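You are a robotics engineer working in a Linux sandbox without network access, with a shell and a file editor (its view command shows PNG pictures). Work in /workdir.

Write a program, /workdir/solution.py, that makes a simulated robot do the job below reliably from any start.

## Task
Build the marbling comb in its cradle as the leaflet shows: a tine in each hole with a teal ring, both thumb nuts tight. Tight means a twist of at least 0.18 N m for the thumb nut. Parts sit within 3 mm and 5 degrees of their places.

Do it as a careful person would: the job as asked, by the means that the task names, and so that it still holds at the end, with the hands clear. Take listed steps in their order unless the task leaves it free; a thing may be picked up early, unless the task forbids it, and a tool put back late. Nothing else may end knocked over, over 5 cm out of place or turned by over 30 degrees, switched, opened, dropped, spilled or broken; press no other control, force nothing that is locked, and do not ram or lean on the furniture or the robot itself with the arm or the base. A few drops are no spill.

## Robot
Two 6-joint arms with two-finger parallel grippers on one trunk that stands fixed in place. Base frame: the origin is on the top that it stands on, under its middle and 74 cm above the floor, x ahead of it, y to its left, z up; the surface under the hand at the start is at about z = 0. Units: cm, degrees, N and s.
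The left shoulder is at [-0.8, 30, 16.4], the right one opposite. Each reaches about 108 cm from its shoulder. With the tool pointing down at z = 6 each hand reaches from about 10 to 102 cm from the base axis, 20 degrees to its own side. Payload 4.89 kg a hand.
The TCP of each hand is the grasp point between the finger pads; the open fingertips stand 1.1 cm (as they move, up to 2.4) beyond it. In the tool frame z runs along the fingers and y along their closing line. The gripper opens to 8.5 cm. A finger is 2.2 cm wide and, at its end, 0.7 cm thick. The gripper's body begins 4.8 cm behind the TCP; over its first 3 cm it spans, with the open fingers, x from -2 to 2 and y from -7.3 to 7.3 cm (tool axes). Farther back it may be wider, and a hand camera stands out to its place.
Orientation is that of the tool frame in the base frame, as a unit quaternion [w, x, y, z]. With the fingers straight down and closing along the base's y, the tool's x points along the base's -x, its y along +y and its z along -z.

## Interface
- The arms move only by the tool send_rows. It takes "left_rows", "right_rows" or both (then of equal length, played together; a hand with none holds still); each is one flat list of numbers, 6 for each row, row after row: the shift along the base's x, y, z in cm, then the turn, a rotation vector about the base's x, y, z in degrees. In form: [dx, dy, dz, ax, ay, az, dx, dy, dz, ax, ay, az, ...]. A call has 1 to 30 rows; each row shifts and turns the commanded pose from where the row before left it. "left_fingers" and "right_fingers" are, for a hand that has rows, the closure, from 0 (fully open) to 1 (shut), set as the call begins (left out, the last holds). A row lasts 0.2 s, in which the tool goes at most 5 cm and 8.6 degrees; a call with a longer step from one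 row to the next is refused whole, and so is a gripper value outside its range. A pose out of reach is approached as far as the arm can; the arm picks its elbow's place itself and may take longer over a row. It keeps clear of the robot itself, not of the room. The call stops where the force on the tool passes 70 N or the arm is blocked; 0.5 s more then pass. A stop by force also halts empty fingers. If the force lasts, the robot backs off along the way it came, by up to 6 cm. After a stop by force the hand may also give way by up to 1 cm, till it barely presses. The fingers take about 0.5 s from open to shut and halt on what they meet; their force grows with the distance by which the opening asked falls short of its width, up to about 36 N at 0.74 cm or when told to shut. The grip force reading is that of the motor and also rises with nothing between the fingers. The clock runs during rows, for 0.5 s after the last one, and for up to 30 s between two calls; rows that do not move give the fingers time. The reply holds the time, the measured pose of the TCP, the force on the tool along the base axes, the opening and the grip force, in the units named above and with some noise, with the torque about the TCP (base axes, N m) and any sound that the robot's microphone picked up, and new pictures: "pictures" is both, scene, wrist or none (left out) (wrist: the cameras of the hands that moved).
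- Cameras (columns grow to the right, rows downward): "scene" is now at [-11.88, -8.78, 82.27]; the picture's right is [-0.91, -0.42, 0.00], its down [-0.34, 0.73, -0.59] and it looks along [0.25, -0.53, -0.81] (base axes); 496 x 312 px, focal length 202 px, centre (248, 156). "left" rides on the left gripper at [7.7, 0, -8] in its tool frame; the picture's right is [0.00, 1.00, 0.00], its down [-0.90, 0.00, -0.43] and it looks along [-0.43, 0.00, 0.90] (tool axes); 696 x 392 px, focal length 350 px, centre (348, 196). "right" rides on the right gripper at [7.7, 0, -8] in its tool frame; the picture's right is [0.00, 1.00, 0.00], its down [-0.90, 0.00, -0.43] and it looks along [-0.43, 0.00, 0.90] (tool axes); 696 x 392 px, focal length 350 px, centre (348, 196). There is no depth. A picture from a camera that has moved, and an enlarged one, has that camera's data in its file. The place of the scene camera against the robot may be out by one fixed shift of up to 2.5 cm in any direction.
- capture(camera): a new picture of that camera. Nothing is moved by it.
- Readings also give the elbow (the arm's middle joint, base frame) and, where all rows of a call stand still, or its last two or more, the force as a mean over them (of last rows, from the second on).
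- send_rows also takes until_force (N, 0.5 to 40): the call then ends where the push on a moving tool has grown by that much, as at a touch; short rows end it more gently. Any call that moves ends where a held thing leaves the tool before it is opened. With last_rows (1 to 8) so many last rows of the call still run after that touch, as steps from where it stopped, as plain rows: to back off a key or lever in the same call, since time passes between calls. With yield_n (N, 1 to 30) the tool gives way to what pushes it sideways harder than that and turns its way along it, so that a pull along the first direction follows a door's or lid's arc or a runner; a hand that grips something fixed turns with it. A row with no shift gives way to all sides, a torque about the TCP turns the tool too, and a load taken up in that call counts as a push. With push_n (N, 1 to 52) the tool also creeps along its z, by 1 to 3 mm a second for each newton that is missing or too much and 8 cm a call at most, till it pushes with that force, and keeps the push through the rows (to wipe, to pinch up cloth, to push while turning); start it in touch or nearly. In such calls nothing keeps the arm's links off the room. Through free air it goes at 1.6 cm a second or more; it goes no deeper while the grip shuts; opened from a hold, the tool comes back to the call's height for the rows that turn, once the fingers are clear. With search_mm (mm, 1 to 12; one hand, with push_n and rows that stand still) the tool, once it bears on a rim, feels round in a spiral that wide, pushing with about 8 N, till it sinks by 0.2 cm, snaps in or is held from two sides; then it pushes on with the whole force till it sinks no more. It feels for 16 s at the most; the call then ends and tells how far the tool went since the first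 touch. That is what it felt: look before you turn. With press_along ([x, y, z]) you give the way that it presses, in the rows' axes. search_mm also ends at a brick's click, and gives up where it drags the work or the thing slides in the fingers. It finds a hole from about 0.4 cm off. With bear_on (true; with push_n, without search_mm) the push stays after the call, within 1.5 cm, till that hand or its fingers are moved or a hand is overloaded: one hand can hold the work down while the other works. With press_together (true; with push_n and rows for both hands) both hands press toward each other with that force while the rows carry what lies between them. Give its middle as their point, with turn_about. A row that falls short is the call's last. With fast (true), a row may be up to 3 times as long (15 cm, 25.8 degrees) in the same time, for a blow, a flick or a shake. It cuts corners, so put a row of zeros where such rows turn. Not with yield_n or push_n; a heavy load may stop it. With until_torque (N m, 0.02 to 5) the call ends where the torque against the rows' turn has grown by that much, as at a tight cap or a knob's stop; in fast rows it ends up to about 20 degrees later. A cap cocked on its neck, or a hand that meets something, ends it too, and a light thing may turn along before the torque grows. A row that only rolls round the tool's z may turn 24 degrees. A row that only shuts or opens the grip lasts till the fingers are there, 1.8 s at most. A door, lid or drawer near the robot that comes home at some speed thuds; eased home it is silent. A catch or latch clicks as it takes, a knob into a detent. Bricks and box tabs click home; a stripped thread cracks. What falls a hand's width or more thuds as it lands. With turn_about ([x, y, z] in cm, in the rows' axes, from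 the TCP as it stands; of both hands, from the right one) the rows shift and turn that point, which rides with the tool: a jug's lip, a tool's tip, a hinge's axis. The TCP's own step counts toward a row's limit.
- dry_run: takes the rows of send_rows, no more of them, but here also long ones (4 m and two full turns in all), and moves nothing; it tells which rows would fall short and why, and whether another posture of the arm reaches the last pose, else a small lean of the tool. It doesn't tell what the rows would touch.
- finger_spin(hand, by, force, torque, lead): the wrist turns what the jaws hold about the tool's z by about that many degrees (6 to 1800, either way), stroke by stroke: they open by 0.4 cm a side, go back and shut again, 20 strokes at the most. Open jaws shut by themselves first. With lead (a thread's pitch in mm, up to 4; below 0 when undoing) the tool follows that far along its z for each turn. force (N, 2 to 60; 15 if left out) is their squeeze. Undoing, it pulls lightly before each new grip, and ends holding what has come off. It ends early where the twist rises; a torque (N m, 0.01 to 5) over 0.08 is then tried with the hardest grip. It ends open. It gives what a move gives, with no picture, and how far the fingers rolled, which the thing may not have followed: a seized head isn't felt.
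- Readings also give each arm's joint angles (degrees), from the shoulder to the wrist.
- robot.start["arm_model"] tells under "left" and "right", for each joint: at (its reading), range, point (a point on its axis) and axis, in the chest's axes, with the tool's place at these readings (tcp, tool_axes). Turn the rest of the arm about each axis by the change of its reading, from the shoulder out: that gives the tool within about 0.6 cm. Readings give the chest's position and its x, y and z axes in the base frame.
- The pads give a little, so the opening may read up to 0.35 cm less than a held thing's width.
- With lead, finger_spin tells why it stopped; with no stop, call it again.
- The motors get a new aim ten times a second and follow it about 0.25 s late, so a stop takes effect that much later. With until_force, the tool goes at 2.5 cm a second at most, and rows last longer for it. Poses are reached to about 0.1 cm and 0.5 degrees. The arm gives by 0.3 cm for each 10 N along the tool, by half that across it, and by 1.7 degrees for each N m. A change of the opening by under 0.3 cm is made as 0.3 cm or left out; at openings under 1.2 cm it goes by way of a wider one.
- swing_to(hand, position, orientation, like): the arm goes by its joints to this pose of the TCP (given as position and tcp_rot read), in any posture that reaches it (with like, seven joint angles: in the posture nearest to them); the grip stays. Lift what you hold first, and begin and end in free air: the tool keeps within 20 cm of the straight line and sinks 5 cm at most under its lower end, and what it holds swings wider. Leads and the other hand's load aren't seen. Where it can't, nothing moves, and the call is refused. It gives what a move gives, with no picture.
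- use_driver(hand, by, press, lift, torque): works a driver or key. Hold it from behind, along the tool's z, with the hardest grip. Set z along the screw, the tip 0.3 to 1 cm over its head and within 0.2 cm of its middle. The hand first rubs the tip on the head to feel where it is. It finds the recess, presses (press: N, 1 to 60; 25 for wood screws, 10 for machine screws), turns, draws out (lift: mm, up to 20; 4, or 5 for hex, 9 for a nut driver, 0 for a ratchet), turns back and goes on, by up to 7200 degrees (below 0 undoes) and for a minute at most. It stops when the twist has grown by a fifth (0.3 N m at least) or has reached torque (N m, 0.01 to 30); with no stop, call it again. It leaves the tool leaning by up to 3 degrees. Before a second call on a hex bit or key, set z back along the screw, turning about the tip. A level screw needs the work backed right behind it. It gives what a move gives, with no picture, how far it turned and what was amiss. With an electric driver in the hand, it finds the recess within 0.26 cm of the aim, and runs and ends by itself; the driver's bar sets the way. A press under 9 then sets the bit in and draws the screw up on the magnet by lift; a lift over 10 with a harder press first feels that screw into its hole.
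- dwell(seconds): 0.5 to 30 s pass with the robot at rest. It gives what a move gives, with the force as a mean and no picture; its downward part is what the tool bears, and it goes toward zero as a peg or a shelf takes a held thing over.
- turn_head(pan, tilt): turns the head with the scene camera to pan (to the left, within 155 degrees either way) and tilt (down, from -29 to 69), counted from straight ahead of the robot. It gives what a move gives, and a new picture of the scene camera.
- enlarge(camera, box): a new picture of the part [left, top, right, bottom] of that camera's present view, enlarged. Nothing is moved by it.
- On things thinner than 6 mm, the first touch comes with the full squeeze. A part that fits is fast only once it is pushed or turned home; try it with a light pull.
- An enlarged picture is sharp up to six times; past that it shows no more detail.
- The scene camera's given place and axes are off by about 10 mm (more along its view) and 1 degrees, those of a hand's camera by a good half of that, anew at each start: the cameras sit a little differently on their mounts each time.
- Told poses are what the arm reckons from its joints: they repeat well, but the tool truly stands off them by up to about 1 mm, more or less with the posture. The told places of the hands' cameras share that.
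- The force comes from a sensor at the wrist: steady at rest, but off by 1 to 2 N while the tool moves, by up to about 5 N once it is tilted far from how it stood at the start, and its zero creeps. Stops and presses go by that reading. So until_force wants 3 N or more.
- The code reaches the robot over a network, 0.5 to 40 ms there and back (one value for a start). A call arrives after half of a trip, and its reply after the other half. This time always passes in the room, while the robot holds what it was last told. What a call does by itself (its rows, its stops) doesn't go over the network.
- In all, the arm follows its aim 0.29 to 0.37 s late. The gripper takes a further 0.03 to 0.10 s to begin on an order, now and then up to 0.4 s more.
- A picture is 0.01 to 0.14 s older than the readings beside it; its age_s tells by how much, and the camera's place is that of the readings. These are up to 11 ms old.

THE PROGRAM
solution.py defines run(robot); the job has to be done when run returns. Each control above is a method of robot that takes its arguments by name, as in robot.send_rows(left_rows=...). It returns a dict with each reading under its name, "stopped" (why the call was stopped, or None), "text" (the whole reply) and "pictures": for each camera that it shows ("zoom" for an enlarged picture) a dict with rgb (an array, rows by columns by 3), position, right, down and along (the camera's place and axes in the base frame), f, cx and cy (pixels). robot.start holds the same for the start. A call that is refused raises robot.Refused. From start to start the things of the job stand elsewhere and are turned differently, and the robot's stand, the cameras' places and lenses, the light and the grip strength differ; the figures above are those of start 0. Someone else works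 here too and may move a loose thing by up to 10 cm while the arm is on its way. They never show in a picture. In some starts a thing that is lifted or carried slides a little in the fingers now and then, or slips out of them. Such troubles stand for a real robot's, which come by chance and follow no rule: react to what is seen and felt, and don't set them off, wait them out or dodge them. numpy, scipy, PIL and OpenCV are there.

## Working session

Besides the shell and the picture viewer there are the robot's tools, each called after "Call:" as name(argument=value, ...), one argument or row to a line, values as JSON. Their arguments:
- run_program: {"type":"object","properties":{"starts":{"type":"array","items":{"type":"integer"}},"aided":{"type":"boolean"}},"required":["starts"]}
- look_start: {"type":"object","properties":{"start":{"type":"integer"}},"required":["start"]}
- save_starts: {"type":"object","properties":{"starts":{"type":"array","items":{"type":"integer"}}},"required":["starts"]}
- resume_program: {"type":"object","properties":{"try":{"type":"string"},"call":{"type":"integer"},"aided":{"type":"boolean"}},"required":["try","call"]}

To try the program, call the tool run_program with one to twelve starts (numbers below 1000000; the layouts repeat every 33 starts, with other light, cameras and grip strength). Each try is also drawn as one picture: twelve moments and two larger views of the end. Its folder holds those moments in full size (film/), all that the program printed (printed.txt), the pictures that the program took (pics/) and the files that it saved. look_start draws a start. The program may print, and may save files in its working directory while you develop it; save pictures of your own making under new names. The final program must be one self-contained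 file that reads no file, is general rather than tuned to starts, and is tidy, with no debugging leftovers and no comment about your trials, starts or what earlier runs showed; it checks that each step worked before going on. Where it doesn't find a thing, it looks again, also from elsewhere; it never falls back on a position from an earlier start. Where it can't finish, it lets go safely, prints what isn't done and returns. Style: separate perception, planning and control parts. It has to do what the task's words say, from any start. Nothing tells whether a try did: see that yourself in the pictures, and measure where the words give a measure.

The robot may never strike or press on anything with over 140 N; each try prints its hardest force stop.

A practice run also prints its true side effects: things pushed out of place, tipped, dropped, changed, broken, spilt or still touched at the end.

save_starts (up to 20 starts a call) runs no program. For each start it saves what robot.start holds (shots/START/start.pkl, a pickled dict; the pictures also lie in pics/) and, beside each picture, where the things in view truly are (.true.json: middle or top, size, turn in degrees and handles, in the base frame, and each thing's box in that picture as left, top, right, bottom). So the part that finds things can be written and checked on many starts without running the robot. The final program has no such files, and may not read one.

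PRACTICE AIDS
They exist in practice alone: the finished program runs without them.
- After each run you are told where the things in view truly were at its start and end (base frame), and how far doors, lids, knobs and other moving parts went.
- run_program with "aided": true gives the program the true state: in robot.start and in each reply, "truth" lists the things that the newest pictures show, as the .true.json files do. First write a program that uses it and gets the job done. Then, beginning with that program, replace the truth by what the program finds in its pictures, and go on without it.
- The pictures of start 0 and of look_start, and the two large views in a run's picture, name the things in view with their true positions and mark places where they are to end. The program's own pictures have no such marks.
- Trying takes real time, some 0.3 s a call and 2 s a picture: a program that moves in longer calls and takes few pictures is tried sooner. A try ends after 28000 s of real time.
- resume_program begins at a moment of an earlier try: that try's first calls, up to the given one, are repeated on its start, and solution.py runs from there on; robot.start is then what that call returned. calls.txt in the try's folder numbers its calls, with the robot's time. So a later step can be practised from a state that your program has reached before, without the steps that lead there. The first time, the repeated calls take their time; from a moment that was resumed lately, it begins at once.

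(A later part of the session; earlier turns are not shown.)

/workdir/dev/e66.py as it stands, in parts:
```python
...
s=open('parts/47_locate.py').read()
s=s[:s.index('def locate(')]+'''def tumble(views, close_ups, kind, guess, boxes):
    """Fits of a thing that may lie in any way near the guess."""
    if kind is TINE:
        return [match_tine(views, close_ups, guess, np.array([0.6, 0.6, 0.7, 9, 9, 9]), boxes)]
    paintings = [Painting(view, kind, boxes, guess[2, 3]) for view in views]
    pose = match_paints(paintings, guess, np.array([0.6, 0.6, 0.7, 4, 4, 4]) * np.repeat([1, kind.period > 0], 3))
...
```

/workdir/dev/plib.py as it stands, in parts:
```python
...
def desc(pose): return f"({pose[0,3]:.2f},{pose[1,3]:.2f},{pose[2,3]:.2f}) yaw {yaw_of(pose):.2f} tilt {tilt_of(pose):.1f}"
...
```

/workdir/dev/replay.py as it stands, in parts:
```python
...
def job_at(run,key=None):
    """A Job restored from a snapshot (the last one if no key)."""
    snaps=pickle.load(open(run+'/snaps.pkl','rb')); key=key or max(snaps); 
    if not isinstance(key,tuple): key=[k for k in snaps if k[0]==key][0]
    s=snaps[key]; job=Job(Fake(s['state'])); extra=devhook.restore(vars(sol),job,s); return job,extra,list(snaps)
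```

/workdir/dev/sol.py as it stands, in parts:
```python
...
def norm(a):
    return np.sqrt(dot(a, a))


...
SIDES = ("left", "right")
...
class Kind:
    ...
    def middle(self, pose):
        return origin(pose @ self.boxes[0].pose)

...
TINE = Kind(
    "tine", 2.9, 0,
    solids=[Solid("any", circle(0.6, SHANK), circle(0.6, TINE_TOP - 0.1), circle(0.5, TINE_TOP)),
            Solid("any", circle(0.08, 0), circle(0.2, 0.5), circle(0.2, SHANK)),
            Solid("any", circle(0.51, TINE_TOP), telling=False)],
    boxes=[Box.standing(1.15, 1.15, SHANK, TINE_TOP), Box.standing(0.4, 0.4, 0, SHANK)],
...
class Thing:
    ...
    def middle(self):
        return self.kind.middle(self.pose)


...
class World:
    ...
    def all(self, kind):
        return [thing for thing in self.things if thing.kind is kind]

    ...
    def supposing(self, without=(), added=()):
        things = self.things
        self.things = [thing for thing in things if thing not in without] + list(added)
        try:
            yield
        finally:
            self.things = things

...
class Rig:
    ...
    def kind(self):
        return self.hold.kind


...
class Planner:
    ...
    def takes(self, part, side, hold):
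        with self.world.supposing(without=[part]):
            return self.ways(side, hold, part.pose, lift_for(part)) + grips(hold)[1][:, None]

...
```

```bash
cd /workdir/dev; grep "^##" /workdir/runs/044_start330/trace.txt | grep -v "^##    " ; cat > t57.py <<'EOF'
from replay import *
job,extra,keys=job_at('/workdir/runs/'+sys.argv[1]); w,p=job.world,job.planner
for t in w.things: print(t.kind.name,desc(t.pose),t.base and t.base.kind.name, t.middle().round(1))
for t in w.all(TINE):
    if t.base is None:
        print(desc(t.pose),[(s[0],k,int(np.isfinite(p.takes(t,s,h)).sum())) for s in SIDES for k,h in enumerate(TINE.holds)])
        for o in w.things:
            if o is not t and norm(o.middle()-t.middle())<25:
                with w.supposing(without=[o]):
                    print('  without',o.kind.name,[(s[0],k,int(np.isfinite(p.takes(t,s,h)).sum())) for s in SIDES for k,h in enumerate(TINE.holds)])
EOF
python3 t57.py 044_start330
```

```text
## 101 carry handle bar right 0 6.4 [ 21.6 -65.6   0. ] [ 30. -52.   0.]
## 138 carry thumb nut right 0 4.0 [ 14.5 -72.9   0. ] [ 30. -34.   0.]
## 170 carry tine right 0 6.8 [ 34.6 -83.9   0.4] [ 36.  -41.3   0.1]
## 212 carry tine right 0 6.5 [ 34.  -79.9   0.4] [ 29.4 -15.4   0.1]
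## 248 carry tine right 0 5.9 [ 33.3 -75.9   0.4] [ 21.4 -17.4   0.1]
## 293 carry spine left 0 4.3 [ 26.2 -26.3   0. ] [ 20.5 -46.    4.8]
## 333 carry tine left 0 0.9 [ 17.7 -12.8   0.4] [ 19.6 -38.5   1.4]
## 368 carry tine left 0 0.8 [20.1 -9.7  0.4] [ 21.4 -41.5   1.4]
## 405 carry tine left 0 1.3 [22.5 -6.5  0.4] [ 21.4 -47.5   1.4]
## 445 carry tine left 0 3.6 [ 36.1 -41.4   0.1] [ 19.6 -44.5   1.4]
## Trying again, as the part slipped from the left hand.
## 477 carry tine left 0 3.2 [ 36.  -43.4   0.1] [ 19.6 -44.5   1.4]
## Trying again, as the part slipped from the left hand.
## A step failed, as no hand can carry the tine.
## 528 carry tine left 0 3.8 [ 21.5 -17.4   0.1] [ 21.4 -53.5   1.4]
## 582 carry tine right 0 3.9 [ 29.7 -15.2   0.1] [ 19.6 -44.5   1.4]
## A step failed, as no hand can carry the tine.
## A step failed, as no hand can carry the tine.
## Not done: set the tines, lay the handle bar, start the nuts, tighten the nuts.
## END 621.2 cpu 94
leaflet (55.45,-42.90,0.00) yaw -84.03 tilt 0.0 None [ 55.  -42.9  12.3]
cradle (20.49,-46.02,0.00) yaw 90.01 tilt 0.0 None [ 20.5 -46.    0.5]
tine holder (20.08,-9.68,-0.00) yaw 52.56 tilt 0.0 None [20.1 -9.7  1.4]
tine holder (33.96,-79.87,-0.00) yaw 99.25 tilt 0.0 None [ 34.  -79.9   1.4]
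thumb nut (35.75,-45.95,0.00) yaw 0.00 tilt 0.0 None [ 35.7 -45.9   0.7]
handle bar (30.05,-52.01,0.00) yaw -90.30 tilt 0.0 None [ 30.  -52.    0.6]
thumb nut (30.02,-34.02,0.00) yaw 0.00 tilt 0.0 None [ 30.  -34.    0.7]
spine (20.49,-46.02,4.80) yaw -89.99 tilt 0.0 cradle [ 20.5 -46.    5.5]
tine (19.59,-38.52,1.40) yaw -89.99 tilt 0.0 spine [ 19.6 -38.5   6.7]
tine (21.39,-41.52,1.40) yaw -89.99 tilt 0.0 spine [ 21.4 -41.5   6.7]
tine (21.39,-47.52,1.40) yaw -89.99 tilt 0.0 spine [ 21.4 -47.5   6.7]
tine (33.11,-49.85,0.14) yaw 82.85 tilt 83.5 None [ 33.8 -44.6   0.7]
tine (21.39,-53.52,1.40) yaw -89.99 tilt 0.0 spine [ 21.4 -53.5   6.7]
tine (19.59,-44.52,1.40) yaw -89.99 tilt 0.0 spine [ 19.6 -44.5   6.7]
(33.11,-49.85,0.14) yaw 82.85 tilt 83.5 [('l', 0, 0), ('l', 1, 0), ('l', 2, 0), ('r', 0, 0), ('r', 1, 0), ('r', 2, 0)]
  without leaflet [('l', 0, 0), ('l', 1, 0), ('l', 2, 0), ('r', 0, 0), ('r', 1, 0), ('r', 2, 0)]
  without cradle [('l', 0, 0), ('l', 1, 0), ('l', 2, 0), ('r', 0, 0), ('r', 1, 0), ('r', 2, 0)]
  without thumb nut [('l', 0, 0), ('l', 1, 0), ('l', 2, 0), ('r', 0, 0), ('r', 1, 0), ('r', 2, 0)]
  without handle bar [('l', 0, 0), ('l', 1, 0), ('l', 2, 0), ('r', 0, 0), ('r', 1, 0), ('r', 2, 0)]
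  without thumb nut [('l', 0, 0), ('l', 1, 0), ('l', 2, 0), ('r', 0, 0), ('r', 1, 0), ('r', 2, 0)]
  without spine [('l', 0, 0), ('l', 1, 0), ('l', 2, 0), ('r', 0, 0), ('r', 1, 0), ('r', 2, 0)]
  without tine [('l', 0, 0), ('l', 1, 0), ('l', 2, 0), ('r', 0, 0), ('r', 1, 0), ('r', 2, 0)]
  without tine [('l', 0, 0), ('l', 1, 0), ('l', 2, 0), ('r', 0, 0), ('r', 1, 0), ('r', 2, 0)]
  without tine [('l', 0, 0), ('l', 1, 0), ('l', 2, 0), ('r', 0, 0), ('r', 1, 0), ('r', 2, 0)]
  without tine [('l', 0, 0), ('l', 1, 0), ('l', 2, 0), ('r', 0, 0), ('r', 1, 0), ('r', 2, 0)]
  without tine [('l', 0, 0), ('l', 1, 0), ('l', 2, 0), ('r', 0, 0), ('r', 1, 0), ('r', 2, 0)]
```

```bash
cd /workdir/runs; grep -l "carry tine [a-z]* 2 " */trace.txt; for f in $(grep -l "carry tine [a-z]* 2 " */trace.txt | tail -8); do echo == $f; grep -A16 "carry tine [a-z]* 2 " $f | cut -c1-220 | head -40; done
```

```text
042_start120/trace.txt
042_start215/trace.txt
== 042_start120/trace.txt
## 324 carry tine right 2 6.5 [ 24.9 -39.3   0.1] [ 18.7 -24.    0.1]
204 323.8 capture
##    tine shown [0.99 1.   0.26 0.11 1.  ]
##    refit tine 0.84 0.41 [ 0.19 -0.13  0.    0.   -0.    2.11]
205 325.8 send_rows r n5 d[-1.03 -0.74 -3.8 0.08 -0.12 2.09]  p[29.42 -36.21 7.59] F[1.1 1.1 0.7] T[-0.08 0.17 0.04] o1.73 g0.0 
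206 325.8 capture
##    tine shown [0.   0.97 0.07 0.   0.  ]
##    refit tine -0.03 0.0 [ 0.93  0.54  0.   -0.    0.    6.93]
207 328.8 send_rows r n6 d[-1.41 -1.01 -4.65 -0.34 0.13 0.21] {'until_force': 7} p[27.99 -37.2 2.93] F[1.2 1.5 1.0] T[-0.12 0.17 0.05] o1.73 g0.1 
208 329.7 send_rows r n1 d[0.02 -0.02 0.01 0.04 -0.24 0.27]  p[27.97 -37.18 2.93] F[0.8 0.9 0.7] T[-0.05 0.14 0.03] o1.73 g0.0 
209 330.6 send_rows r n1 d[0.04 -0.04 0.01 0.46 0.11 -0.19]  p[28.04 -37.28 2.9] F[0.7 1.4 0.8] T[-0.11 0.13 0.05] o1.73 g0.0 
210 331.5 send_rows r n1 d[-0.03 0.06 0.04 -0.28 0.11 -0.2]  p[27.99 -37.19 3.0] F[1.1 1.6 0.5] T[-0.15 0.18 0.04] o1.73 g0.0 
211 332.6 send_rows r n1 d[0.0 0.0 0.0 0.0 0.0 0.0] {'right_fingers': 1.0} p[27.99 -37.19 2.99] F[1.1 1.5 0.5] T[-0.13 0.19 0.04] o0.4 g37.7 
212 335.1 send_rows r n9 d[0.0 0.0 7.36 0.0 0.0 0.0]  p[27.99 -37.19 10.36] F[1.0 1.1 0.7] T[-0.08 0.17 0.0] o0.4 g37.1 
213 335.1 dry_run
214 342.2 send_rows r n30 d[-3.09 10.4 6.0 69.1 49.7 216.3]  p[24.97 -26.81 16.39] F[0.9 1.1 0.4] T[-0.08 0.14 0.04] o0.35 g36.7 
215 345.9 send_rows r n15 d[-2.49 3.45 -11.1 28.1 20.33 79.43]  p[22.43 -23.35 5.23] F[0.7 1.1 1.4] T[-0.03 0.08 0.06] o0.35 g37.3 
== 042_start215/trace.txt
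## 421 carry tine right 2 6.5 [ 32.  -61.1   0.1] [ 36.6 -15.4   0.1]
301 421.0 capture
##    tine shown [1. 1. 0. 0. 1.]
##    refit tine 1.0 1.0 [-0.17 -0.14 -0.   -0.   -0.    1.87]
302 422.9 send_rows r n5 d[-0.62 1.15 -3.73 -0.31 0.19 1.96]  p[33.84 -65.3 7.66] F[0.0 1.0 -0.4] T[-0.07 0.0 0.04] o1.99 g0.1 
303 422.9 capture
##    tine shown [0.99 0.98 0.   0.   0.82]
##    refit tine 0.98 1.0 [-0.22 -0.07  0.    0.    0.    2.61]
304 425.8 send_rows r n6 d[-0.84 1.52 -4.72 0.05 -0.11 2.92] {'until_force': 7} p[32.96 -63.78 2.94] F[1.2 1.4 0.0] T[-0.14 0.15 0.11] o1.99 g0.0 
305 426.6 send_rows r n1 d[0.04 -0.0 -0.0 -0.07 -0.15 0.11]  p[32.96 -63.77 2.94] F[0.0 1.3 0.1] T[-0.15 -0.01 0.06] o1.99 g0.2 
306 427.4 send_rows r n1 d[0.04 -0.01 -0.0 0.24 0.26 -0.33]  p[33.08 -63.82 2.95] F[0.2 1.0 0.2] T[-0.1 0.0 0.03] o1.99 g0.1 
307 428.3 send_rows r n1 d[-0.08 0.04 -0.01 -0.07 -0.15 0.11]  p[32.99 -63.79 2.94] F[0.6 1.1 0.1] T[-0.1 0.06 0.07] o1.99 g0.0 
308 429.3 send_rows r n1 d[0.0 0.0 0.0 0.0 0.0 0.0] {'right_fingers': 1.0} p[32.99 -63.79 2.94] F[0.9 1.4 0.2] T[-0.12 0.06 0.08] o0.35 g27.9 
309 431.7 send_rows r n9 d[0.0 0.0 7.36 0.0 0.0 0.0]  p[32.97 -63.75 10.28] F[0.4 1.6 -0.8] T[-0.14 0.05 0.04] o0.35 g28.3 
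310 431.7 dry_run
311 436.6 send_rows r n20 d[1.1 46.96 -5.23 -5.08 -17.9 -86.28]  p[34.13 -16.79 5.02] F[0.0 0.4 -0.2] T[-0.02 -0.03 0.0] o0.35 g28.3 
312 437.4 send_rows r n1 d[-0.06 0.0 -0.67 0.18 -0.02 -0.34]  p[33.97 -16.8 4.41] F[0.3 -0.1 0.1] T[0.02 0.05 0.04] o0.35 g28.2 
```

```bash
cd /workdir/runs/043_start339; ls; tail -150 calls.txt | cut -c1-200 | head -150
```

```text
calls.txt
film
film.png
pics
printed.txt
solution.py
387 531.8 s send_rows
388 532.6 s send_rows
389 533.7 s send_rows
390 536.0 s send_rows
391 536.0 s capture
392 536.0 s enlarge
393 536.2 s dry_run
394 540.7 s send_rows
395 540.7 s capture
396 540.8 s enlarge
397 542.1 s send_rows
398 543.0 s send_rows
399 543.9 s send_rows
400 543.9 s capture
401 543.9 s enlarge
402 547.8 s send_rows
403 549.1 s send_rows
404 550.0 s send_rows
405 550.8 s send_rows
406 551.7 s send_rows
407 551.7 s capture
408 551.7 s enlarge
409 552.9 s send_rows
410 553.8 s send_rows
411 554.7 s send_rows
412 561.1 s send_rows
413 562.2 s send_rows
414 564.7 s send_rows
415 564.7 s capture
416 568.0 s dry_run
417 568.0 s dry_run
418 570.7 s send_rows
419 570.7 s capture
420 572.6 s send_rows
421 572.6 s capture
422 575.5 s send_rows
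423 576.3 s send_rows
424 577.2 s send_rows
425 578.1 s send_rows
426 579.1 s send_rows
427 581.4 s send_rows
428 581.4 s capture
429 581.5 s enlarge
430 581.8 s dry_run
431 585.9 s send_rows
432 585.9 s capture
433 586.0 s enlarge
434 587.4 s send_rows
435 588.3 s send_rows
436 589.1 s send_rows
437 589.1 s capture
438 589.2 s enlarge
439 590.4 s send_rows
440 591.3 s send_rows
441 592.1 s send_rows
442 598.6 s send_rows
443 599.7 s send_rows
444 602.1 s send_rows
445 602.2 s capture
446 604.7 s dry_run
447 604.7 s dry_run
448 608.6 s send_rows
449 608.6 s capture
450 610.4 s send_rows
451 610.4 s capture
452 613.3 s send_rows
453 614.2 s send_rows
454 615.1 s send_rows
455 615.9 s send_rows
456 617.0 s send_rows
457 619.3 s send_rows
458 619.3 s capture
459 619.3 s enlarge
460 619.6 s dry_run
461 623.2 s send_rows
462 623.3 s capture
463 623.3 s enlarge
464 624.8 s send_rows
465 625.6 s send_rows
466 626.5 s send_rows
467 626.5 s capture
468 626.6 s enlarge
469 627.8 s send_rows
470 628.7 s send_rows
471 629.5 s send_rows
472 636.0 s send_rows
473 637.1 s send_rows
474 639.5 s send_rows
475 639.5 s capture
476 641.2 s dry_run
477 641.2 s dry_run
478 646.3 s send_rows
479 646.3 s capture
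480 648.2 s send_rows
481 648.2 s capture
482 651.2 s send_rows
483 652.1 s send_rows
484 653.2 s send_rows
485 655.6 s send_rows
486 655.6 s capture
487 655.7 s enlarge
488 655.9 s dry_run
489 660.8 s send_rows
490 660.8 s capture
491 660.8 s enlarge
492 662.2 s send_rows
493 663.0 s send_rows
494 663.9 s send_rows
495 663.9 s capture
496 664.0 s enlarge
497 665.2 s send_rows
498 666.1 s send_rows
499 666.9 s send_rows
500 672.8 s send_rows
501 673.9 s send_rows
502 676.3 s send_rows
503 676.4 s capture
504 677.2 s dry_run
505 677.2 s dry_run
506 683.9 s send_rows
507 684.8 s send_rows
508 684.8 s capture
509 686.7 s send_rows
510 686.8 s capture
511 689.8 s send_rows
512 690.7 s send_rows
513 691.5 s send_rows
514 692.4 s send_rows
515 693.7 s send_rows
516 696.1 s send_rows
517 696.1 s capture
518 696.2 s enlarge
519 696.4 s dry_run
520 702.7 s send_rows
521 702.7 s capture
522 702.7 s enlarge
523 704.1 s send_rows
524 705.0 s send_rows
525 705.9 s send_rows
526 705.9 s capture
527 705.9 s enlarge
528 707.2 s send_rows
529 708.1 s send_rows
530 708.9 s send_rows
531 714.8 s send_rows
532 716.3 s send_rows
533 718.8 s send_rows
534 718.8 s capture
535 720.0 s dry_run
536 724.9 s send_rows
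```

```bash
cd /workdir/runs/043_start339; awk '{printf "%s:%s:%s  ", $1,$2,substr($4,1,4)} NR%8==0{print ""}' calls.txt | tail -45; echo; ls pics | grep png | tail -60 | tr '\n' ' '; cat /workdir/dev/hook.py; cat /workdir/dev/pics.py
```

```text
177:263.3:send  178:263.3:capt  179:263.3:enla  180:264.3:send  181:265.1:send  182:266.0:send  183:266.0:capt  184:266.1:enla  
185:269.0:send  186:269.9:send  187:269.9:capt  188:269.9:enla  189:270.9:send  190:271.8:send  191:274.0:send  192:275.1:send  
193:277.1:dwel  194:278.2:send  195:280.7:send  196:280.7:capt  197:281.3:dry_  198:286.6:send  199:286.6:capt  200:287.9:dry_  
201:290.0:send  202:290.0:capt  203:290.0:enla  204:291.4:dry_  205:296.5:send  206:296.5:capt  207:296.6:enla  208:298.4:dry_  
209:303.6:send  210:304.7:send  211:304.9:dry_  212:305.2:dry_  213:311.7:send  214:311.7:capt  215:313.5:send  216:313.6:capt  
217:316.5:send  218:317.4:send  219:318.2:send  220:319.1:send  221:320.6:send  222:321.7:send  223:324.2:send  224:324.6:dry_  
225:329.5:send  226:329.5:capt  227:330.8:dry_  228:332.7:send  229:332.7:capt  230:332.8:enla  231:334.4:dry_  232:339.5:send  
233:339.5:capt  234:339.5:enla  235:340.7:dry_  236:340.7:dry_  237:342.2:send  238:342.2:capt  239:344.1:send  240:344.1:capt  
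241:347.0:send  242:347.9:send  243:348.8:send  244:349.6:send  245:350.7:send  246:352.2:send  247:354.7:send  248:355.2:dry_  
249:360.0:send  250:360.0:capt  251:361.4:dry_  252:363.1:send  253:363.1:capt  254:363.1:enla  255:364.7:dry_  256:368.9:send  
257:368.9:capt  258:369.0:enla  259:370.5:dry_  260:370.5:dry_  261:372.6:send  262:372.6:capt  263:374.5:send  264:374.5:capt  
265:377.4:send  266:378.3:send  267:379.2:send  268:380.1:send  269:381.1:send  270:382.6:send  271:385.1:send  272:385.6:dry_  
273:390.4:send  274:390.4:capt  275:391.7:dry_  276:393.6:send  277:393.6:capt  278:393.6:enla  279:395.3:dry_  280:400.3:send  
281:400.3:capt  282:400.4:enla  283:402.6:dry_  284:402.7:dry_  285:404.1:send  286:404.1:capt  287:406.0:send  288:406.0:capt  
289:408.9:send  290:409.8:send  291:410.7:send  292:411.5:send  293:412.6:send  294:414.1:send  295:416.6:send  296:417.0:dry_  
297:421.9:send  298:421.9:capt  299:423.2:dry_  300:425.1:send  301:425.1:capt  302:425.1:enla  303:426.6:dry_  304:431.7:send  
305:431.7:capt  306:431.7:enla  307:434.9:send  308:435.0:dry_  309:435.0:dry_  310:439.4:send  311:439.4:capt  312:441.2:send  
313:441.2:capt  314:444.1:send  315:444.9:send  316:445.8:send  317:446.7:send  318:447.7:send  319:450.0:send  320:450.0:capt  
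321:450.0:enla  322:450.2:dry_  323:456.8:send  324:458.9:send  325:458.9:capt  326:458.9:enla  327:460.1:send  328:460.9:send  
329:461.8:send  330:461.8:capt  331:461.9:enla  332:462.8:send  333:463.6:send  334:464.5:send  335:466.6:send  336:467.6:send  
337:469.7:dwel  338:470.7:send  339:473.2:send  340:473.2:capt  341:473.6:dry_  342:479.1:send  343:480.1:send  344:480.1:dry_  
345:480.2:dry_  346:485.2:send  347:485.2:capt  348:487.0:send  349:487.0:capt  350:489.9:send  351:490.8:send  352:491.6:send  
353:492.5:send  354:493.8:send  355:496.2:send  356:496.2:capt  357:496.5:dry_  358:500.2:send  359:500.2:capt  360:502.0:send  
361:502.9:send  362:503.8:send  363:503.8:capt  364:505.0:send  365:505.9:send  366:506.7:send  367:506.7:capt  368:507.7:send  
369:508.6:send  370:509.5:send  371:513.5:send  372:514.6:send  373:517.1:send  374:517.1:capt  375:517.3:dry_  376:518.6:send  
377:518.6:capt  378:522.8:send  379:522.9:dry_  380:522.9:dry_  381:525.3:send  382:525.4:capt  383:527.1:send  384:527.1:capt  
385:530.0:send  386:530.9:send  387:531.8:send  388:532.6:send  389:533.7:send  390:536.0:send  391:536.0:capt  392:536.0:enla  
393:536.2:dry_  394:540.7:send  395:540.7:capt  396:540.8:enla  397:542.1:send  398:543.0:send  399:543.9:send  400:543.9:capt  
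401:543.9:enla  402:547.8:send  403:549.1:send  404:550.0:send  405:550.8:send  406:551.7:send  407:551.7:capt  408:551.7:enla  
409:552.9:send  410:553.8:send  411:554.7:send  412:561.1:send  413:562.2:send  414:564.7:send  415:564.7:capt  416:568.0:dry_  
417:568.0:dry_  418:570.7:send  419:570.7:capt  420:572.6:send  421:572.6:capt  422:575.5:send  423:576.3:send  424:577.2:send  
425:578.1:send  426:579.1:send  427:581.4:send  428:581.4:capt  429:581.5:enla  430:581.8:dry_  431:585.9:send  432:585.9:capt  
433:586.0:enla  434:587.4:send  435:588.3:send  436:589.1:send  437:589.1:capt  438:589.2:enla  439:590.4:send  440:591.3:send  
441:592.1:send  442:598.6:send  443:599.7:send  444:602.1:send  445:602.2:capt  446:604.7:dry_  447:604.7:dry_  448:608.6:send  
449:608.6:capt  450:610.4:send  451:610.4:capt  452:613.3:send  453:614.2:send  454:615.1:send  455:615.9:send  456:617.0:send  
457:619.3:send  458:619.3:capt  459:619.3:enla  460:619.6:dry_  461:623.2:send  462:623.3:capt  463:623.3:enla  464:624.8:send  
465:625.6:send  466:626.5:send  467:626.5:capt  468:626.6:enla  469:627.8:send  470:628.7:send  471:629.5:send  472:636.0:send  
473:637.1:send  474:639.5:send  475:639.5:capt  476:641.2:dry_  477:641.2:dry_  478:646.3:send  479:646.3:capt  480:648.2:send  
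481:648.2:capt  482:651.2:send  483:652.1:send  484:653.2:send  485:655.6:send  486:655.6:capt  487:655.7:enla  488:655.9:dry_  
489:660.8:send  490:660.8:capt  491:660.8:enla  492:662.2:send  493:663.0:send  494:663.9:send  495:663.9:capt  496:664.0:enla  
497:665.2:send  498:666.1:send  499:666.9:send  500:672.8:send  501:673.9:send  502:676.3:send  503:676.4:capt  504:677.2:dry_  
505:677.2:dry_  506:683.9:send  507:684.8:send  508:684.8:capt  509:686.7:send  510:686.8:capt  511:689.8:send  512:690.7:send  
513:691.5:send  514:692.4:send  515:693.7:send  516:696.1:send  517:696.1:capt  518:696.2:enla  519:696.4:dry_  520:702.7:send  
521:702.7:capt  522:702.7:enla  523:704.1:send  524:705.0:send  525:705.9:send  526:705.9:capt  527:705.9:enla  528:707.2:send  
529:708.1:send  530:708.9:send  531:714.8:send  532:716.3:send  533:718.8:send  534:718.8:capt  535:720.0:dry_  536:724.9:send  

364_right.png 365_zoom.png 369_right.png 370_zoom.png 379_right.png 387_left.png 389_left.png 396_left.png 399_left.png 403_left.png 407_left.png 415_left.png 418_left.png 423_left.png 425_left.png 432_left.png 433_zoom.png 437_left.png 438_zoom.png 442_left.png 443_zoom.png 449_left.png 450_zoom.png 457_left.png 462_left.png 464_left.png 471_left.png 472_zoom.png 475_left.png 476_zoom.png 480_left.png 481_zoom.png 489_left.png 493_left.png 495_left.png 502_left.png 503_zoom.png 506_left.png 507_zoom.png 511_left.png 512_zoom.png 520_left.png 524_left.png 526_left.png 531_left.png 532_zoom.png 535_left.png 536_zoom.png 540_left.png 541_zoom.png 549_left.png 554_left.png 556_left.png 563_left.png 564_zoom.png 567_left.png 568_zoom.png 572_left.png 573_zoom.png 581_left.png 

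_run = run
def run(robot):
    import sys, traceback, pickle, time, builtins, os, json
    sys.path.insert(0, '/workdir/dev')
    from rec import Rec
    import devhook
    np.set_printoptions(suppress=True, linewidth=200, precision=2)
    robot = Rec(robot)
    def dev_print(*a):
        line = ' '.join(map(str, a))
        robot.out.write('## ' + line + '\n')
        if not line.startswith('   ') and not line[:1].isdigit():
            builtins.print(f"[{robot.n}] {line}")
    G = _run.__globals__
    G['print'] = dev_print
    try:
        devhook.install(G, robot, OPTIONS)
        _run(robot)
    except devhook.Stop as stop:
        dev_print('STOP', stop)
    except Exception:
        dev_print(traceback.format_exc()[-900:])
    dev_print('END', robot.state['time'], 'cpu', round(time.process_time()))
    robot.save()
import sys,glob
from plib import *
run='/workdir/runs/'+sys.argv[1]; cols=int(sys.argv[2]); sc=float(sys.argv[3]); ims=[]
files=sorted(glob.glob(run+'/pics/*.png'),key=lambda f:int(f.split('/')[-1].split('_')[0]))
for a in sys.argv[4:]:
    lo,hi=(map(int,a.split('-')) if '-' in a else (int(a),int(a)))
    for f in files:
        n=int(f.split('/')[-1].split('_')[0])
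        if lo<=n<=hi:
            im=cv2.resize(cv2.imread(f),(int(696*sc),int(392*sc)),interpolation=cv2.INTER_AREA); cv2.putText(im,f.split('/')[-1],(3,14),0,.5,(0,0,255)); ims.append(im)
sheet(ims,cols)
```

```bash
cd /workdir; cat > solution.py <<'EOF'
import numpy as np
def run(robot):
    s=robot.start
    def show(tag,r):
        print(tag,r.get('stopped'),r['left_position'],r['left_tcp_rot'],r['left_ft_force'],r['left_opening'],r['left_grip_force'])
    show('start',s)
    def pic():
        r=robot.capture(camera='left'); 
        for t in r.get('truth',[]):
            if 'tine' in t['name'] and 'holder' not in t['name']: print('   ',t)
        robot.enlarge(camera='left',box=[228,200,468,335])
    pic()
    show('shut',robot.send_rows(left_rows=[0]*6,left_fingers=1.0)); pic()
    show('open',robot.send_rows(left_rows=[0]*6,left_fingers=0.8))
    for k in range(8):
        r=robot.send_rows(left_rows=[0,0,-0.08,0,0,0]); show('down',r)
        if r['left_ft_force'][2]-s['left_ft_force'][2]>4: break
    pic()
    show('up',robot.send_rows(left_rows=[0,0,0.16,0,0,0]))
    show('shut',robot.send_rows(left_rows=[0]*6,left_fingers=1.0)); pic()
    show('up',robot.send_rows(left_rows=[0,0,1,0,0,0]*3)); pic()
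EOF
```

```text
(no output)
```

Call:
resume_program(
  try="043_start339",
  call=220,
  aided=true,
)

```text
start 339: the program ran to its end; ended at 332 s after 23 calls; force stops 0; side effects: none; picture: runs/045_start339/film.png
truly, at the start (base frame, cm): comb spine middle [14.1, -22.6, 2.4], turned 30.0 degrees; comb tine middle [26.9, -2.3, 3.3], turned -113.0 degrees; comb tine middle [25.2, -5.9, 3.3], turned -113.0 degrees; comb tine middle [23.5, -9.5, 3.3], turned -113.0 degrees; comb handle bar middle [27.0, -59.1, 1.8], turned -148.0 degrees; thumb nut middle [30.4, -36.4, 0.7], turned -126.0 degrees; thumb nut middle [22.0, -74.8, 0.7], turned 68.0 degrees; tine holder middle [25.2, -5.8, 1.4], turned -115.0 degrees; walnut bow tie middle [34.0, 9.5, 0.7], turned 8.0 degrees; walnut bow tie middle [28.5, 9.5, 0.7], turned 3.0 degrees; tine holder middle [13.6, -77.0, 1.4], turned -70.0 degrees
truly, at the end (base frame, cm): comb spine middle [14.1, -22.6, 2.4], turned 30.0 degrees; comb tine middle [26.9, -2.3, 3.3], turned -113.0 degrees; comb tine middle [25.2, -5.9, 3.3], turned -113.0 degrees; comb tine middle [23.5, -9.5, 3.3], turned -113.0 degrees; comb tine middle [27.4, -51.3, 0.4], turned 36.0 degrees; comb tine middle [16.1, -12.5, 0.4], turned 62.0 degrees; comb handle bar middle [32.0, -19.9, 1.8], turned 90.0 degrees; thumb nut middle [30.4, -36.4, 0.7], turned -126.0 degrees; thumb nut middle [33.9, -42.0, 0.7], turned 23.0 degrees; comb leaflet middle [52.8, -51.1, 13.3], turned -92.0 degrees; tine holder middle [13.6, -77.0, 1.4], turned -70.0 degrees; frame leaflet middle [51.9, 45.0, 13.3], turned -90.0 degrees; walnut bow tie middle [34.0, 9.5, 0.7], turned 8.0 degrees
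0.4, 6.2]}
    {'name': 'comb tine', 'centre': [25.2, -5.9, 3.3], 'size': [1.2, 1.2, 5.8], 'yaw': -113.0, 'tilt': 1, 'foot_top_z': [0.4, 6.2]}
    {'name': 'comb tine', 'centre': [23.5, -9.5, 3.3], 'size': [1.2, 1.2, 5.8], 'yaw': -113.0, 'tilt': 1, 'foot_top_z': [0.4, 6.2]}
open None [44.08, 28.59, 36.62] [0.001, -0.001, 1.0, -0.001] [-0.8, -0.2, 0.6] 1.68 0.1
down None [44.06, 28.6, 36.53] [0.001, -0.001, 1.0, -0.001] [-0.8, -0.3, 0.7] 1.68 0.0
down None [44.06, 28.6, 36.54] [0.001, -0.001, 1.0, -0.001] [-0.8, -0.4, 0.8] 1.68 0.1
down None [44.05, 28.61, 36.42] [0.001, -0.001, 1.0, -0.001] [-1.0, -0.2, 0.7] 1.68 0.0
down None [44.07, 28.6, 36.31] [0.001, -0.001, 1.0, -0.001] [-0.9, 0.0, 0.5] 1.68 0.0
down None [44.06, 28.59, 36.23] [0.001, -0.001, 1.0, -0.001] [-1.1, 0.3, 0.4] 1.68 0.0
down None [44.06, 28.59, 36.23] [0.001, -0.001, 1.0, -0.001] [-1.3, 0.1, 0.6] 1.68 0.1
down None [44.06, 28.59, 36.12] [0.001, -0.001, 1.0, -0.001] [-1.1, 0.1, 0.6] 1.68 0.0
down None [44.03, 28.6, 36.0] [0.001, -0.001, 1.0, -0.001] [-1.2, -0.2, 0.3] 1.68 0.1
    {'name': 'comb tine', 'centre': [26.9, -2.3, 3.3], 'size': [1.2, 1.2, 5.8], 'yaw': -113.0, 'tilt': 1, 'foot_top_z': [0.4, 6.2]}
    {'name': 'comb tine', 'centre': [25.2, -5.9, 3.3], 'size': [1.2, 1.2, 5.8], 'yaw': -113.0, 'tilt': 1, 'foot_top_z': [0.4, 6.2]}
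    {'name': 'comb tine', 'centre': [23.5, -9.5, 3.3], 'size': [1.2, 1.2, 5.8], 'yaw': -113.0, 'tilt': 1, 'foot_top_z': [0.4, 6.2]}
up None [44.05, 28.58, 36.1] [0.001, -0.001, 1.0, -0.001] [-1.5, 0.3, 0.3] 1.68 0.0
shut None [44.05, 28.58, 36.1] [0.001, -0.001, 1.0, -0.001] [-1.5, 0.5, 0.2] 0.0 33.2
    {'name': 'comb tine', 'centre': [26.9, -2.3, 3.3], 'size': [1.2, 1.2, 5.8], 'yaw': -113.0, 'tilt': 1, 'foot_top_z': [0.4, 6.2]}
    {'name': 'comb tine', 'centre': [25.2, -5.9, 3.3], 'size': [1.2, 1.2, 5.8], 'yaw': -113.0, 'tilt': 1, 'foot_top_z': [0.4, 6.2]}
    {'name': 'comb tine', 'centre': [23.5, -9.5, 3.3], 'size': [1.2, 1.2, 5.8], 'yaw': -113.0, 'tilt': 1, 'foot_top_z': [0.4, 6.2]}
up None [44.02, 28.6, 39.14] [0.001, -0.002, 1.0, -0.001] [-0.9, 0.3, 0.3] 0.0 32.5
    {'name': 'comb tine', 'centre': [26.9, -2.3, 3.3], 'size': [1.2, 1.2, 5.8], 'yaw': -113.0, 'tilt': 1, 'foot_top_z': [0.4, 6.2]}
    {'name': 'comb tine', 'centre': [25.2, -5.9, 3.3], 'size': [1.2, 1.2, 5.8], 'yaw': -113.0, 'tilt': 1, 'foot_top_z': [0.4, 6.2]}
    {'name': 'comb tine', 'centre': [23.5, -9.5, 3.3], 'size': [1.2, 1.2, 5.8], 'yaw': -113.0, 'tilt': 1, 'foot_top_z': [0.4, 6.2]}
```

```bash
cd /workdir; sed -i 's/left/right/g' solution.py; sed -i "s/if 'tine' in t\['name'\] and 'holder' not in t\['name'\]: print/if t['name']=='comb tine' and t['centre'][2]<3: print/" solution.py; cat solution.py
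```

```text
import numpy as np
def run(robot):
    s=robot.start
    def show(tag,r):
        print(tag,r.get('stopped'),r['right_position'],r['right_tcp_rot'],r['right_ft_force'],r['right_opening'],r['right_grip_force'])
    show('start',s)
    def pic():
        r=robot.capture(camera='right'); 
        for t in r.get('truth',[]):
            if t['name']=='comb tine' and t['centre'][2]<3: print('   ',t)
        robot.enlarge(camera='right',box=[228,200,468,335])
    pic()
    show('shut',robot.send_rows(right_rows=[0]*6,right_fingers=1.0)); pic()
    show('open',robot.send_rows(right_rows=[0]*6,right_fingers=0.8))
    for k in range(8):
        r=robot.send_rows(right_rows=[0,0,-0.08,0,0,0]); show('down',r)
        if r['right_ft_force'][2]-s['right_ft_force'][2]>4: break
    pic()
    show('up',robot.send_rows(right_rows=[0,0,0.16,0,0,0]))
    show('shut',robot.send_rows(right_rows=[0]*6,right_fingers=1.0)); pic()
    show('up',robot.send_rows(right_rows=[0,0,1,0,0,0]*3)); pic()
```

Call:
resume_program(
  try="043_start339",
  call=220,
  aided=true,
)

```text
start 339: the program ran to its end; ended at 332 s after 23 calls; force stops 0; side effects: comb tine4 is still touched; picture: runs/046_start339/film.png
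truly, at the start (base frame, cm): comb spine middle [14.1, -22.6, 2.4], turned 30.0 degrees; comb tine middle [26.9, -2.3, 3.3], turned -113.0 degrees; comb tine middle [25.2, -5.9, 3.3], turned -113.0 degrees; comb tine middle [23.5, -9.5, 3.3], turned -113.0 degrees; comb handle bar middle [27.0, -59.1, 1.8], turned -148.0 degrees; thumb nut middle [30.4, -36.4, 0.7], turned -126.0 degrees; thumb nut middle [22.0, -74.8, 0.7], turned 68.0 degrees; tine holder middle [25.2, -5.8, 1.4], turned -115.0 degrees; walnut bow tie middle [34.0, 9.5, 0.7], turned 8.0 degrees; walnut bow tie middle [28.5, 9.5, 0.7], turned 3.0 degrees; tine holder middle [13.6, -77.0, 1.4], turned -70.0 degrees
truly, at the end (base frame, cm): comb spine middle [14.1, -22.6, 2.4], turned 30.0 degrees; comb tine middle [26.9, -2.3, 3.3], turned -113.0 degrees; comb tine middle [25.2, -5.9, 3.3], turned -113.0 degrees; comb tine middle [23.5, -9.5, 3.3], turned -113.0 degrees; comb tine middle [27.3, -51.2, 3.4], turned 27.0 degrees; comb tine middle [16.1, -12.5, 0.4], turned 62.0 degrees; comb handle bar middle [32.0, -19.9, 1.8], turned 90.0 degrees; thumb nut middle [30.4, -36.4, 0.7], turned -126.0 degrees; thumb nut middle [33.9, -42.0, 0.7], turned 23.0 degrees; comb leaflet middle [52.8, -51.1, 13.3], turned -92.0 degrees; tine holder middle [13.6, -77.0, 1.4], turned -70.0 degrees; frame leaflet middle [51.9, 45.0, 13.3], turned -90.0 degrees; walnut bow tie middle [34.0, 9.5, 0.7], turned 8.0 degrees
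2.94] [-0.143, 0.546, 0.821, 0.092] [0.6, -0.9, 1.5] 1.77 0.0
    {'name': 'comb tine', 'centre': [27.4, -51.3, 0.4], 'size': [1.2, 1.2, 5.8], 'yaw': 36.0, 'tilt': 85, 'foot_top_z': [-0.6, 1.5]}
    {'name': 'comb tine', 'centre': [16.1, -12.5, 0.4], 'size': [1.2, 1.2, 5.8], 'yaw': 62.0, 'tilt': 85, 'foot_top_z': [-0.6, 1.4]}
shut stopped in row 1 (right hand): the held thing left the tool; the commanded pose is now the measured one [27.4, -51.44, 3.15] [-0.143, 0.546, 0.821, 0.092] [0.1, -1.2, 3.3] 0.0 28.7
    {'name': 'comb tine', 'centre': [27.2, -51.3, 0.4], 'size': [1.2, 1.2, 5.8], 'yaw': 28.0, 'tilt': 85, 'foot_top_z': [-0.7, 1.5]}
    {'name': 'comb tine', 'centre': [16.1, -12.5, 0.4], 'size': [1.2, 1.2, 5.8], 'yaw': 62.0, 'tilt': 85, 'foot_top_z': [-0.6, 1.4]}
open None [27.4, -51.43, 3.15] [-0.143, 0.546, 0.821, 0.092] [0.4, -1.2, 1.5] 1.68 0.0
down None [27.4, -51.44, 3.05] [-0.143, 0.546, 0.821, 0.092] [0.0, -1.4, 1.6] 1.68 0.1
down None [27.4, -51.44, 2.93] [-0.143, 0.546, 0.821, 0.092] [0.2, -1.1, 1.7] 1.68 0.2
down None [27.39, -51.43, 2.82] [-0.143, 0.546, 0.821, 0.092] [0.6, -1.5, 1.8] 1.68 0.0
down None [27.39, -51.43, 2.82] [-0.143, 0.546, 0.821, 0.092] [0.4, -1.3, 1.8] 1.68 0.1
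down None [27.38, -51.43, 2.74] [-0.143, 0.546, 0.821, 0.092] [0.4, -1.0, 1.9] 1.68 0.1
down None [27.39, -51.42, 2.67] [-0.143, 0.546, 0.821, 0.092] [-0.3, -0.7, 2.6] 1.68 0.1
down None [27.39, -51.43, 2.66] [-0.143, 0.546, 0.821, 0.092] [-0.6, -0.1, 5.3] 1.68 0.0
down None [27.39, -51.43, 2.66] [-0.144, 0.545, 0.821, 0.093] [-1.4, 0.7, 9.0] 1.68 0.1
    {'name': 'comb tine', 'centre': [27.1, -51.4, 0.4], 'size': [1.2, 1.2, 5.8], 'yaw': 27.0, 'tilt': 85, 'foot_top_z': [-0.6, 1.5]}
    {'name': 'comb tine', 'centre': [16.1, -12.5, 0.4], 'size': [1.2, 1.2, 5.8], 'yaw': 62.0, 'tilt': 85, 'foot_top_z': [-0.6, 1.4]}
up None [27.39, -51.43, 2.67] [-0.144, 0.546, 0.821, 0.091] [-0.1, -1.0, 2.1] 1.68 0.1
shut None [27.39, -51.43, 2.67] [-0.144, 0.546, 0.821, 0.091] [-0.1, -1.0, 1.7] 0.39 36.4
    {'name': 'comb tine', 'centre': [27.3, -51.3, 0.5], 'size': [1.2, 1.2, 5.8], 'yaw': 27.0, 'tilt': 86, 'foot_top_z': [-0.6, 1.5]}
    {'name': 'comb tine', 'centre': [16.1, -12.5, 0.4], 'size': [1.2, 1.2, 5.8], 'yaw': 62.0, 'tilt': 85, 'foot_top_z': [-0.6, 1.4]}
up None [27.37, -51.38, 5.64] [-0.144, 0.546, 0.821, 0.091] [0.2, -1.6, 1.0] 0.39 37.1
    {'name': 'comb tine', 'centre': [16.1, -12.5, 0.4], 'size': [1.2, 1.2, 5.8], 'yaw': 62.0, 'tilt': 85, 'foot_top_z': [-0.6, 1.4]}
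```

```bash
cd /workdir/runs; grep -B14 "carry tine right 2 " 042_start215/trace.txt | cut -c1-200; cat 04[24]_*/trace.txt | grep -o "_fingers': [0-9.]*} .* o[0-9.]* " | sed -E "s/_fingers': ([0-9.]*)\}.* o([0-9.]*) /\1 \2/" | awk '$1<1{printf "%.2f %.2f\n",(1-$1)*8.5,$2}' | sort | uniq -c | awk '{print $2,$3,$1}' | column -c 160
```

```text
291 411.8 send_rows r n7 d[-5.33 -1.63 -8.57 -0.13 -0.06 -30.01]  p[38.11 -64.58 12.15] F[0.8 0.5 -0.4] T[-0.05 0.11 0.03] o1.99 g0.0 
292 411.8 capture
293 411.8 enlarge
294 411.8 dry_run
295 417.6 send_rows r n18 d[-4.11 -0.42 0.26 22.11 -13.86 118.11]  p[33.99 -65.02 12.45] F[1.0 0.1 -0.7] T[0.02 0.13 0.02] o1.99 g0.0 
296 417.6 capture
297 417.6 enlarge
##    tine shown [1.   1.   0.   0.   0.86]
##    tine shown [1.   1.   0.   0.   0.86]
##    laid 1.0 82 0.99 84 False 0.99 1.0
##    located [ 34.19 -65.86   0.74] 83.5
298 417.6 dry_run
299 417.6 dry_run
300 421.0 send_rows r n5 d[0.49 -1.45 -1.06 11.15 5.71 -5.66]  p[34.49 -66.46 11.36] F[0.5 1.8 0.6] T[-0.24 0.05 0.07] o1.99 g0.0 
## 421 carry tine right 2 6.5 [ 32.  -61.1   0.1] [ 36.6 -15.4   0.1]bash: column: command not found
```

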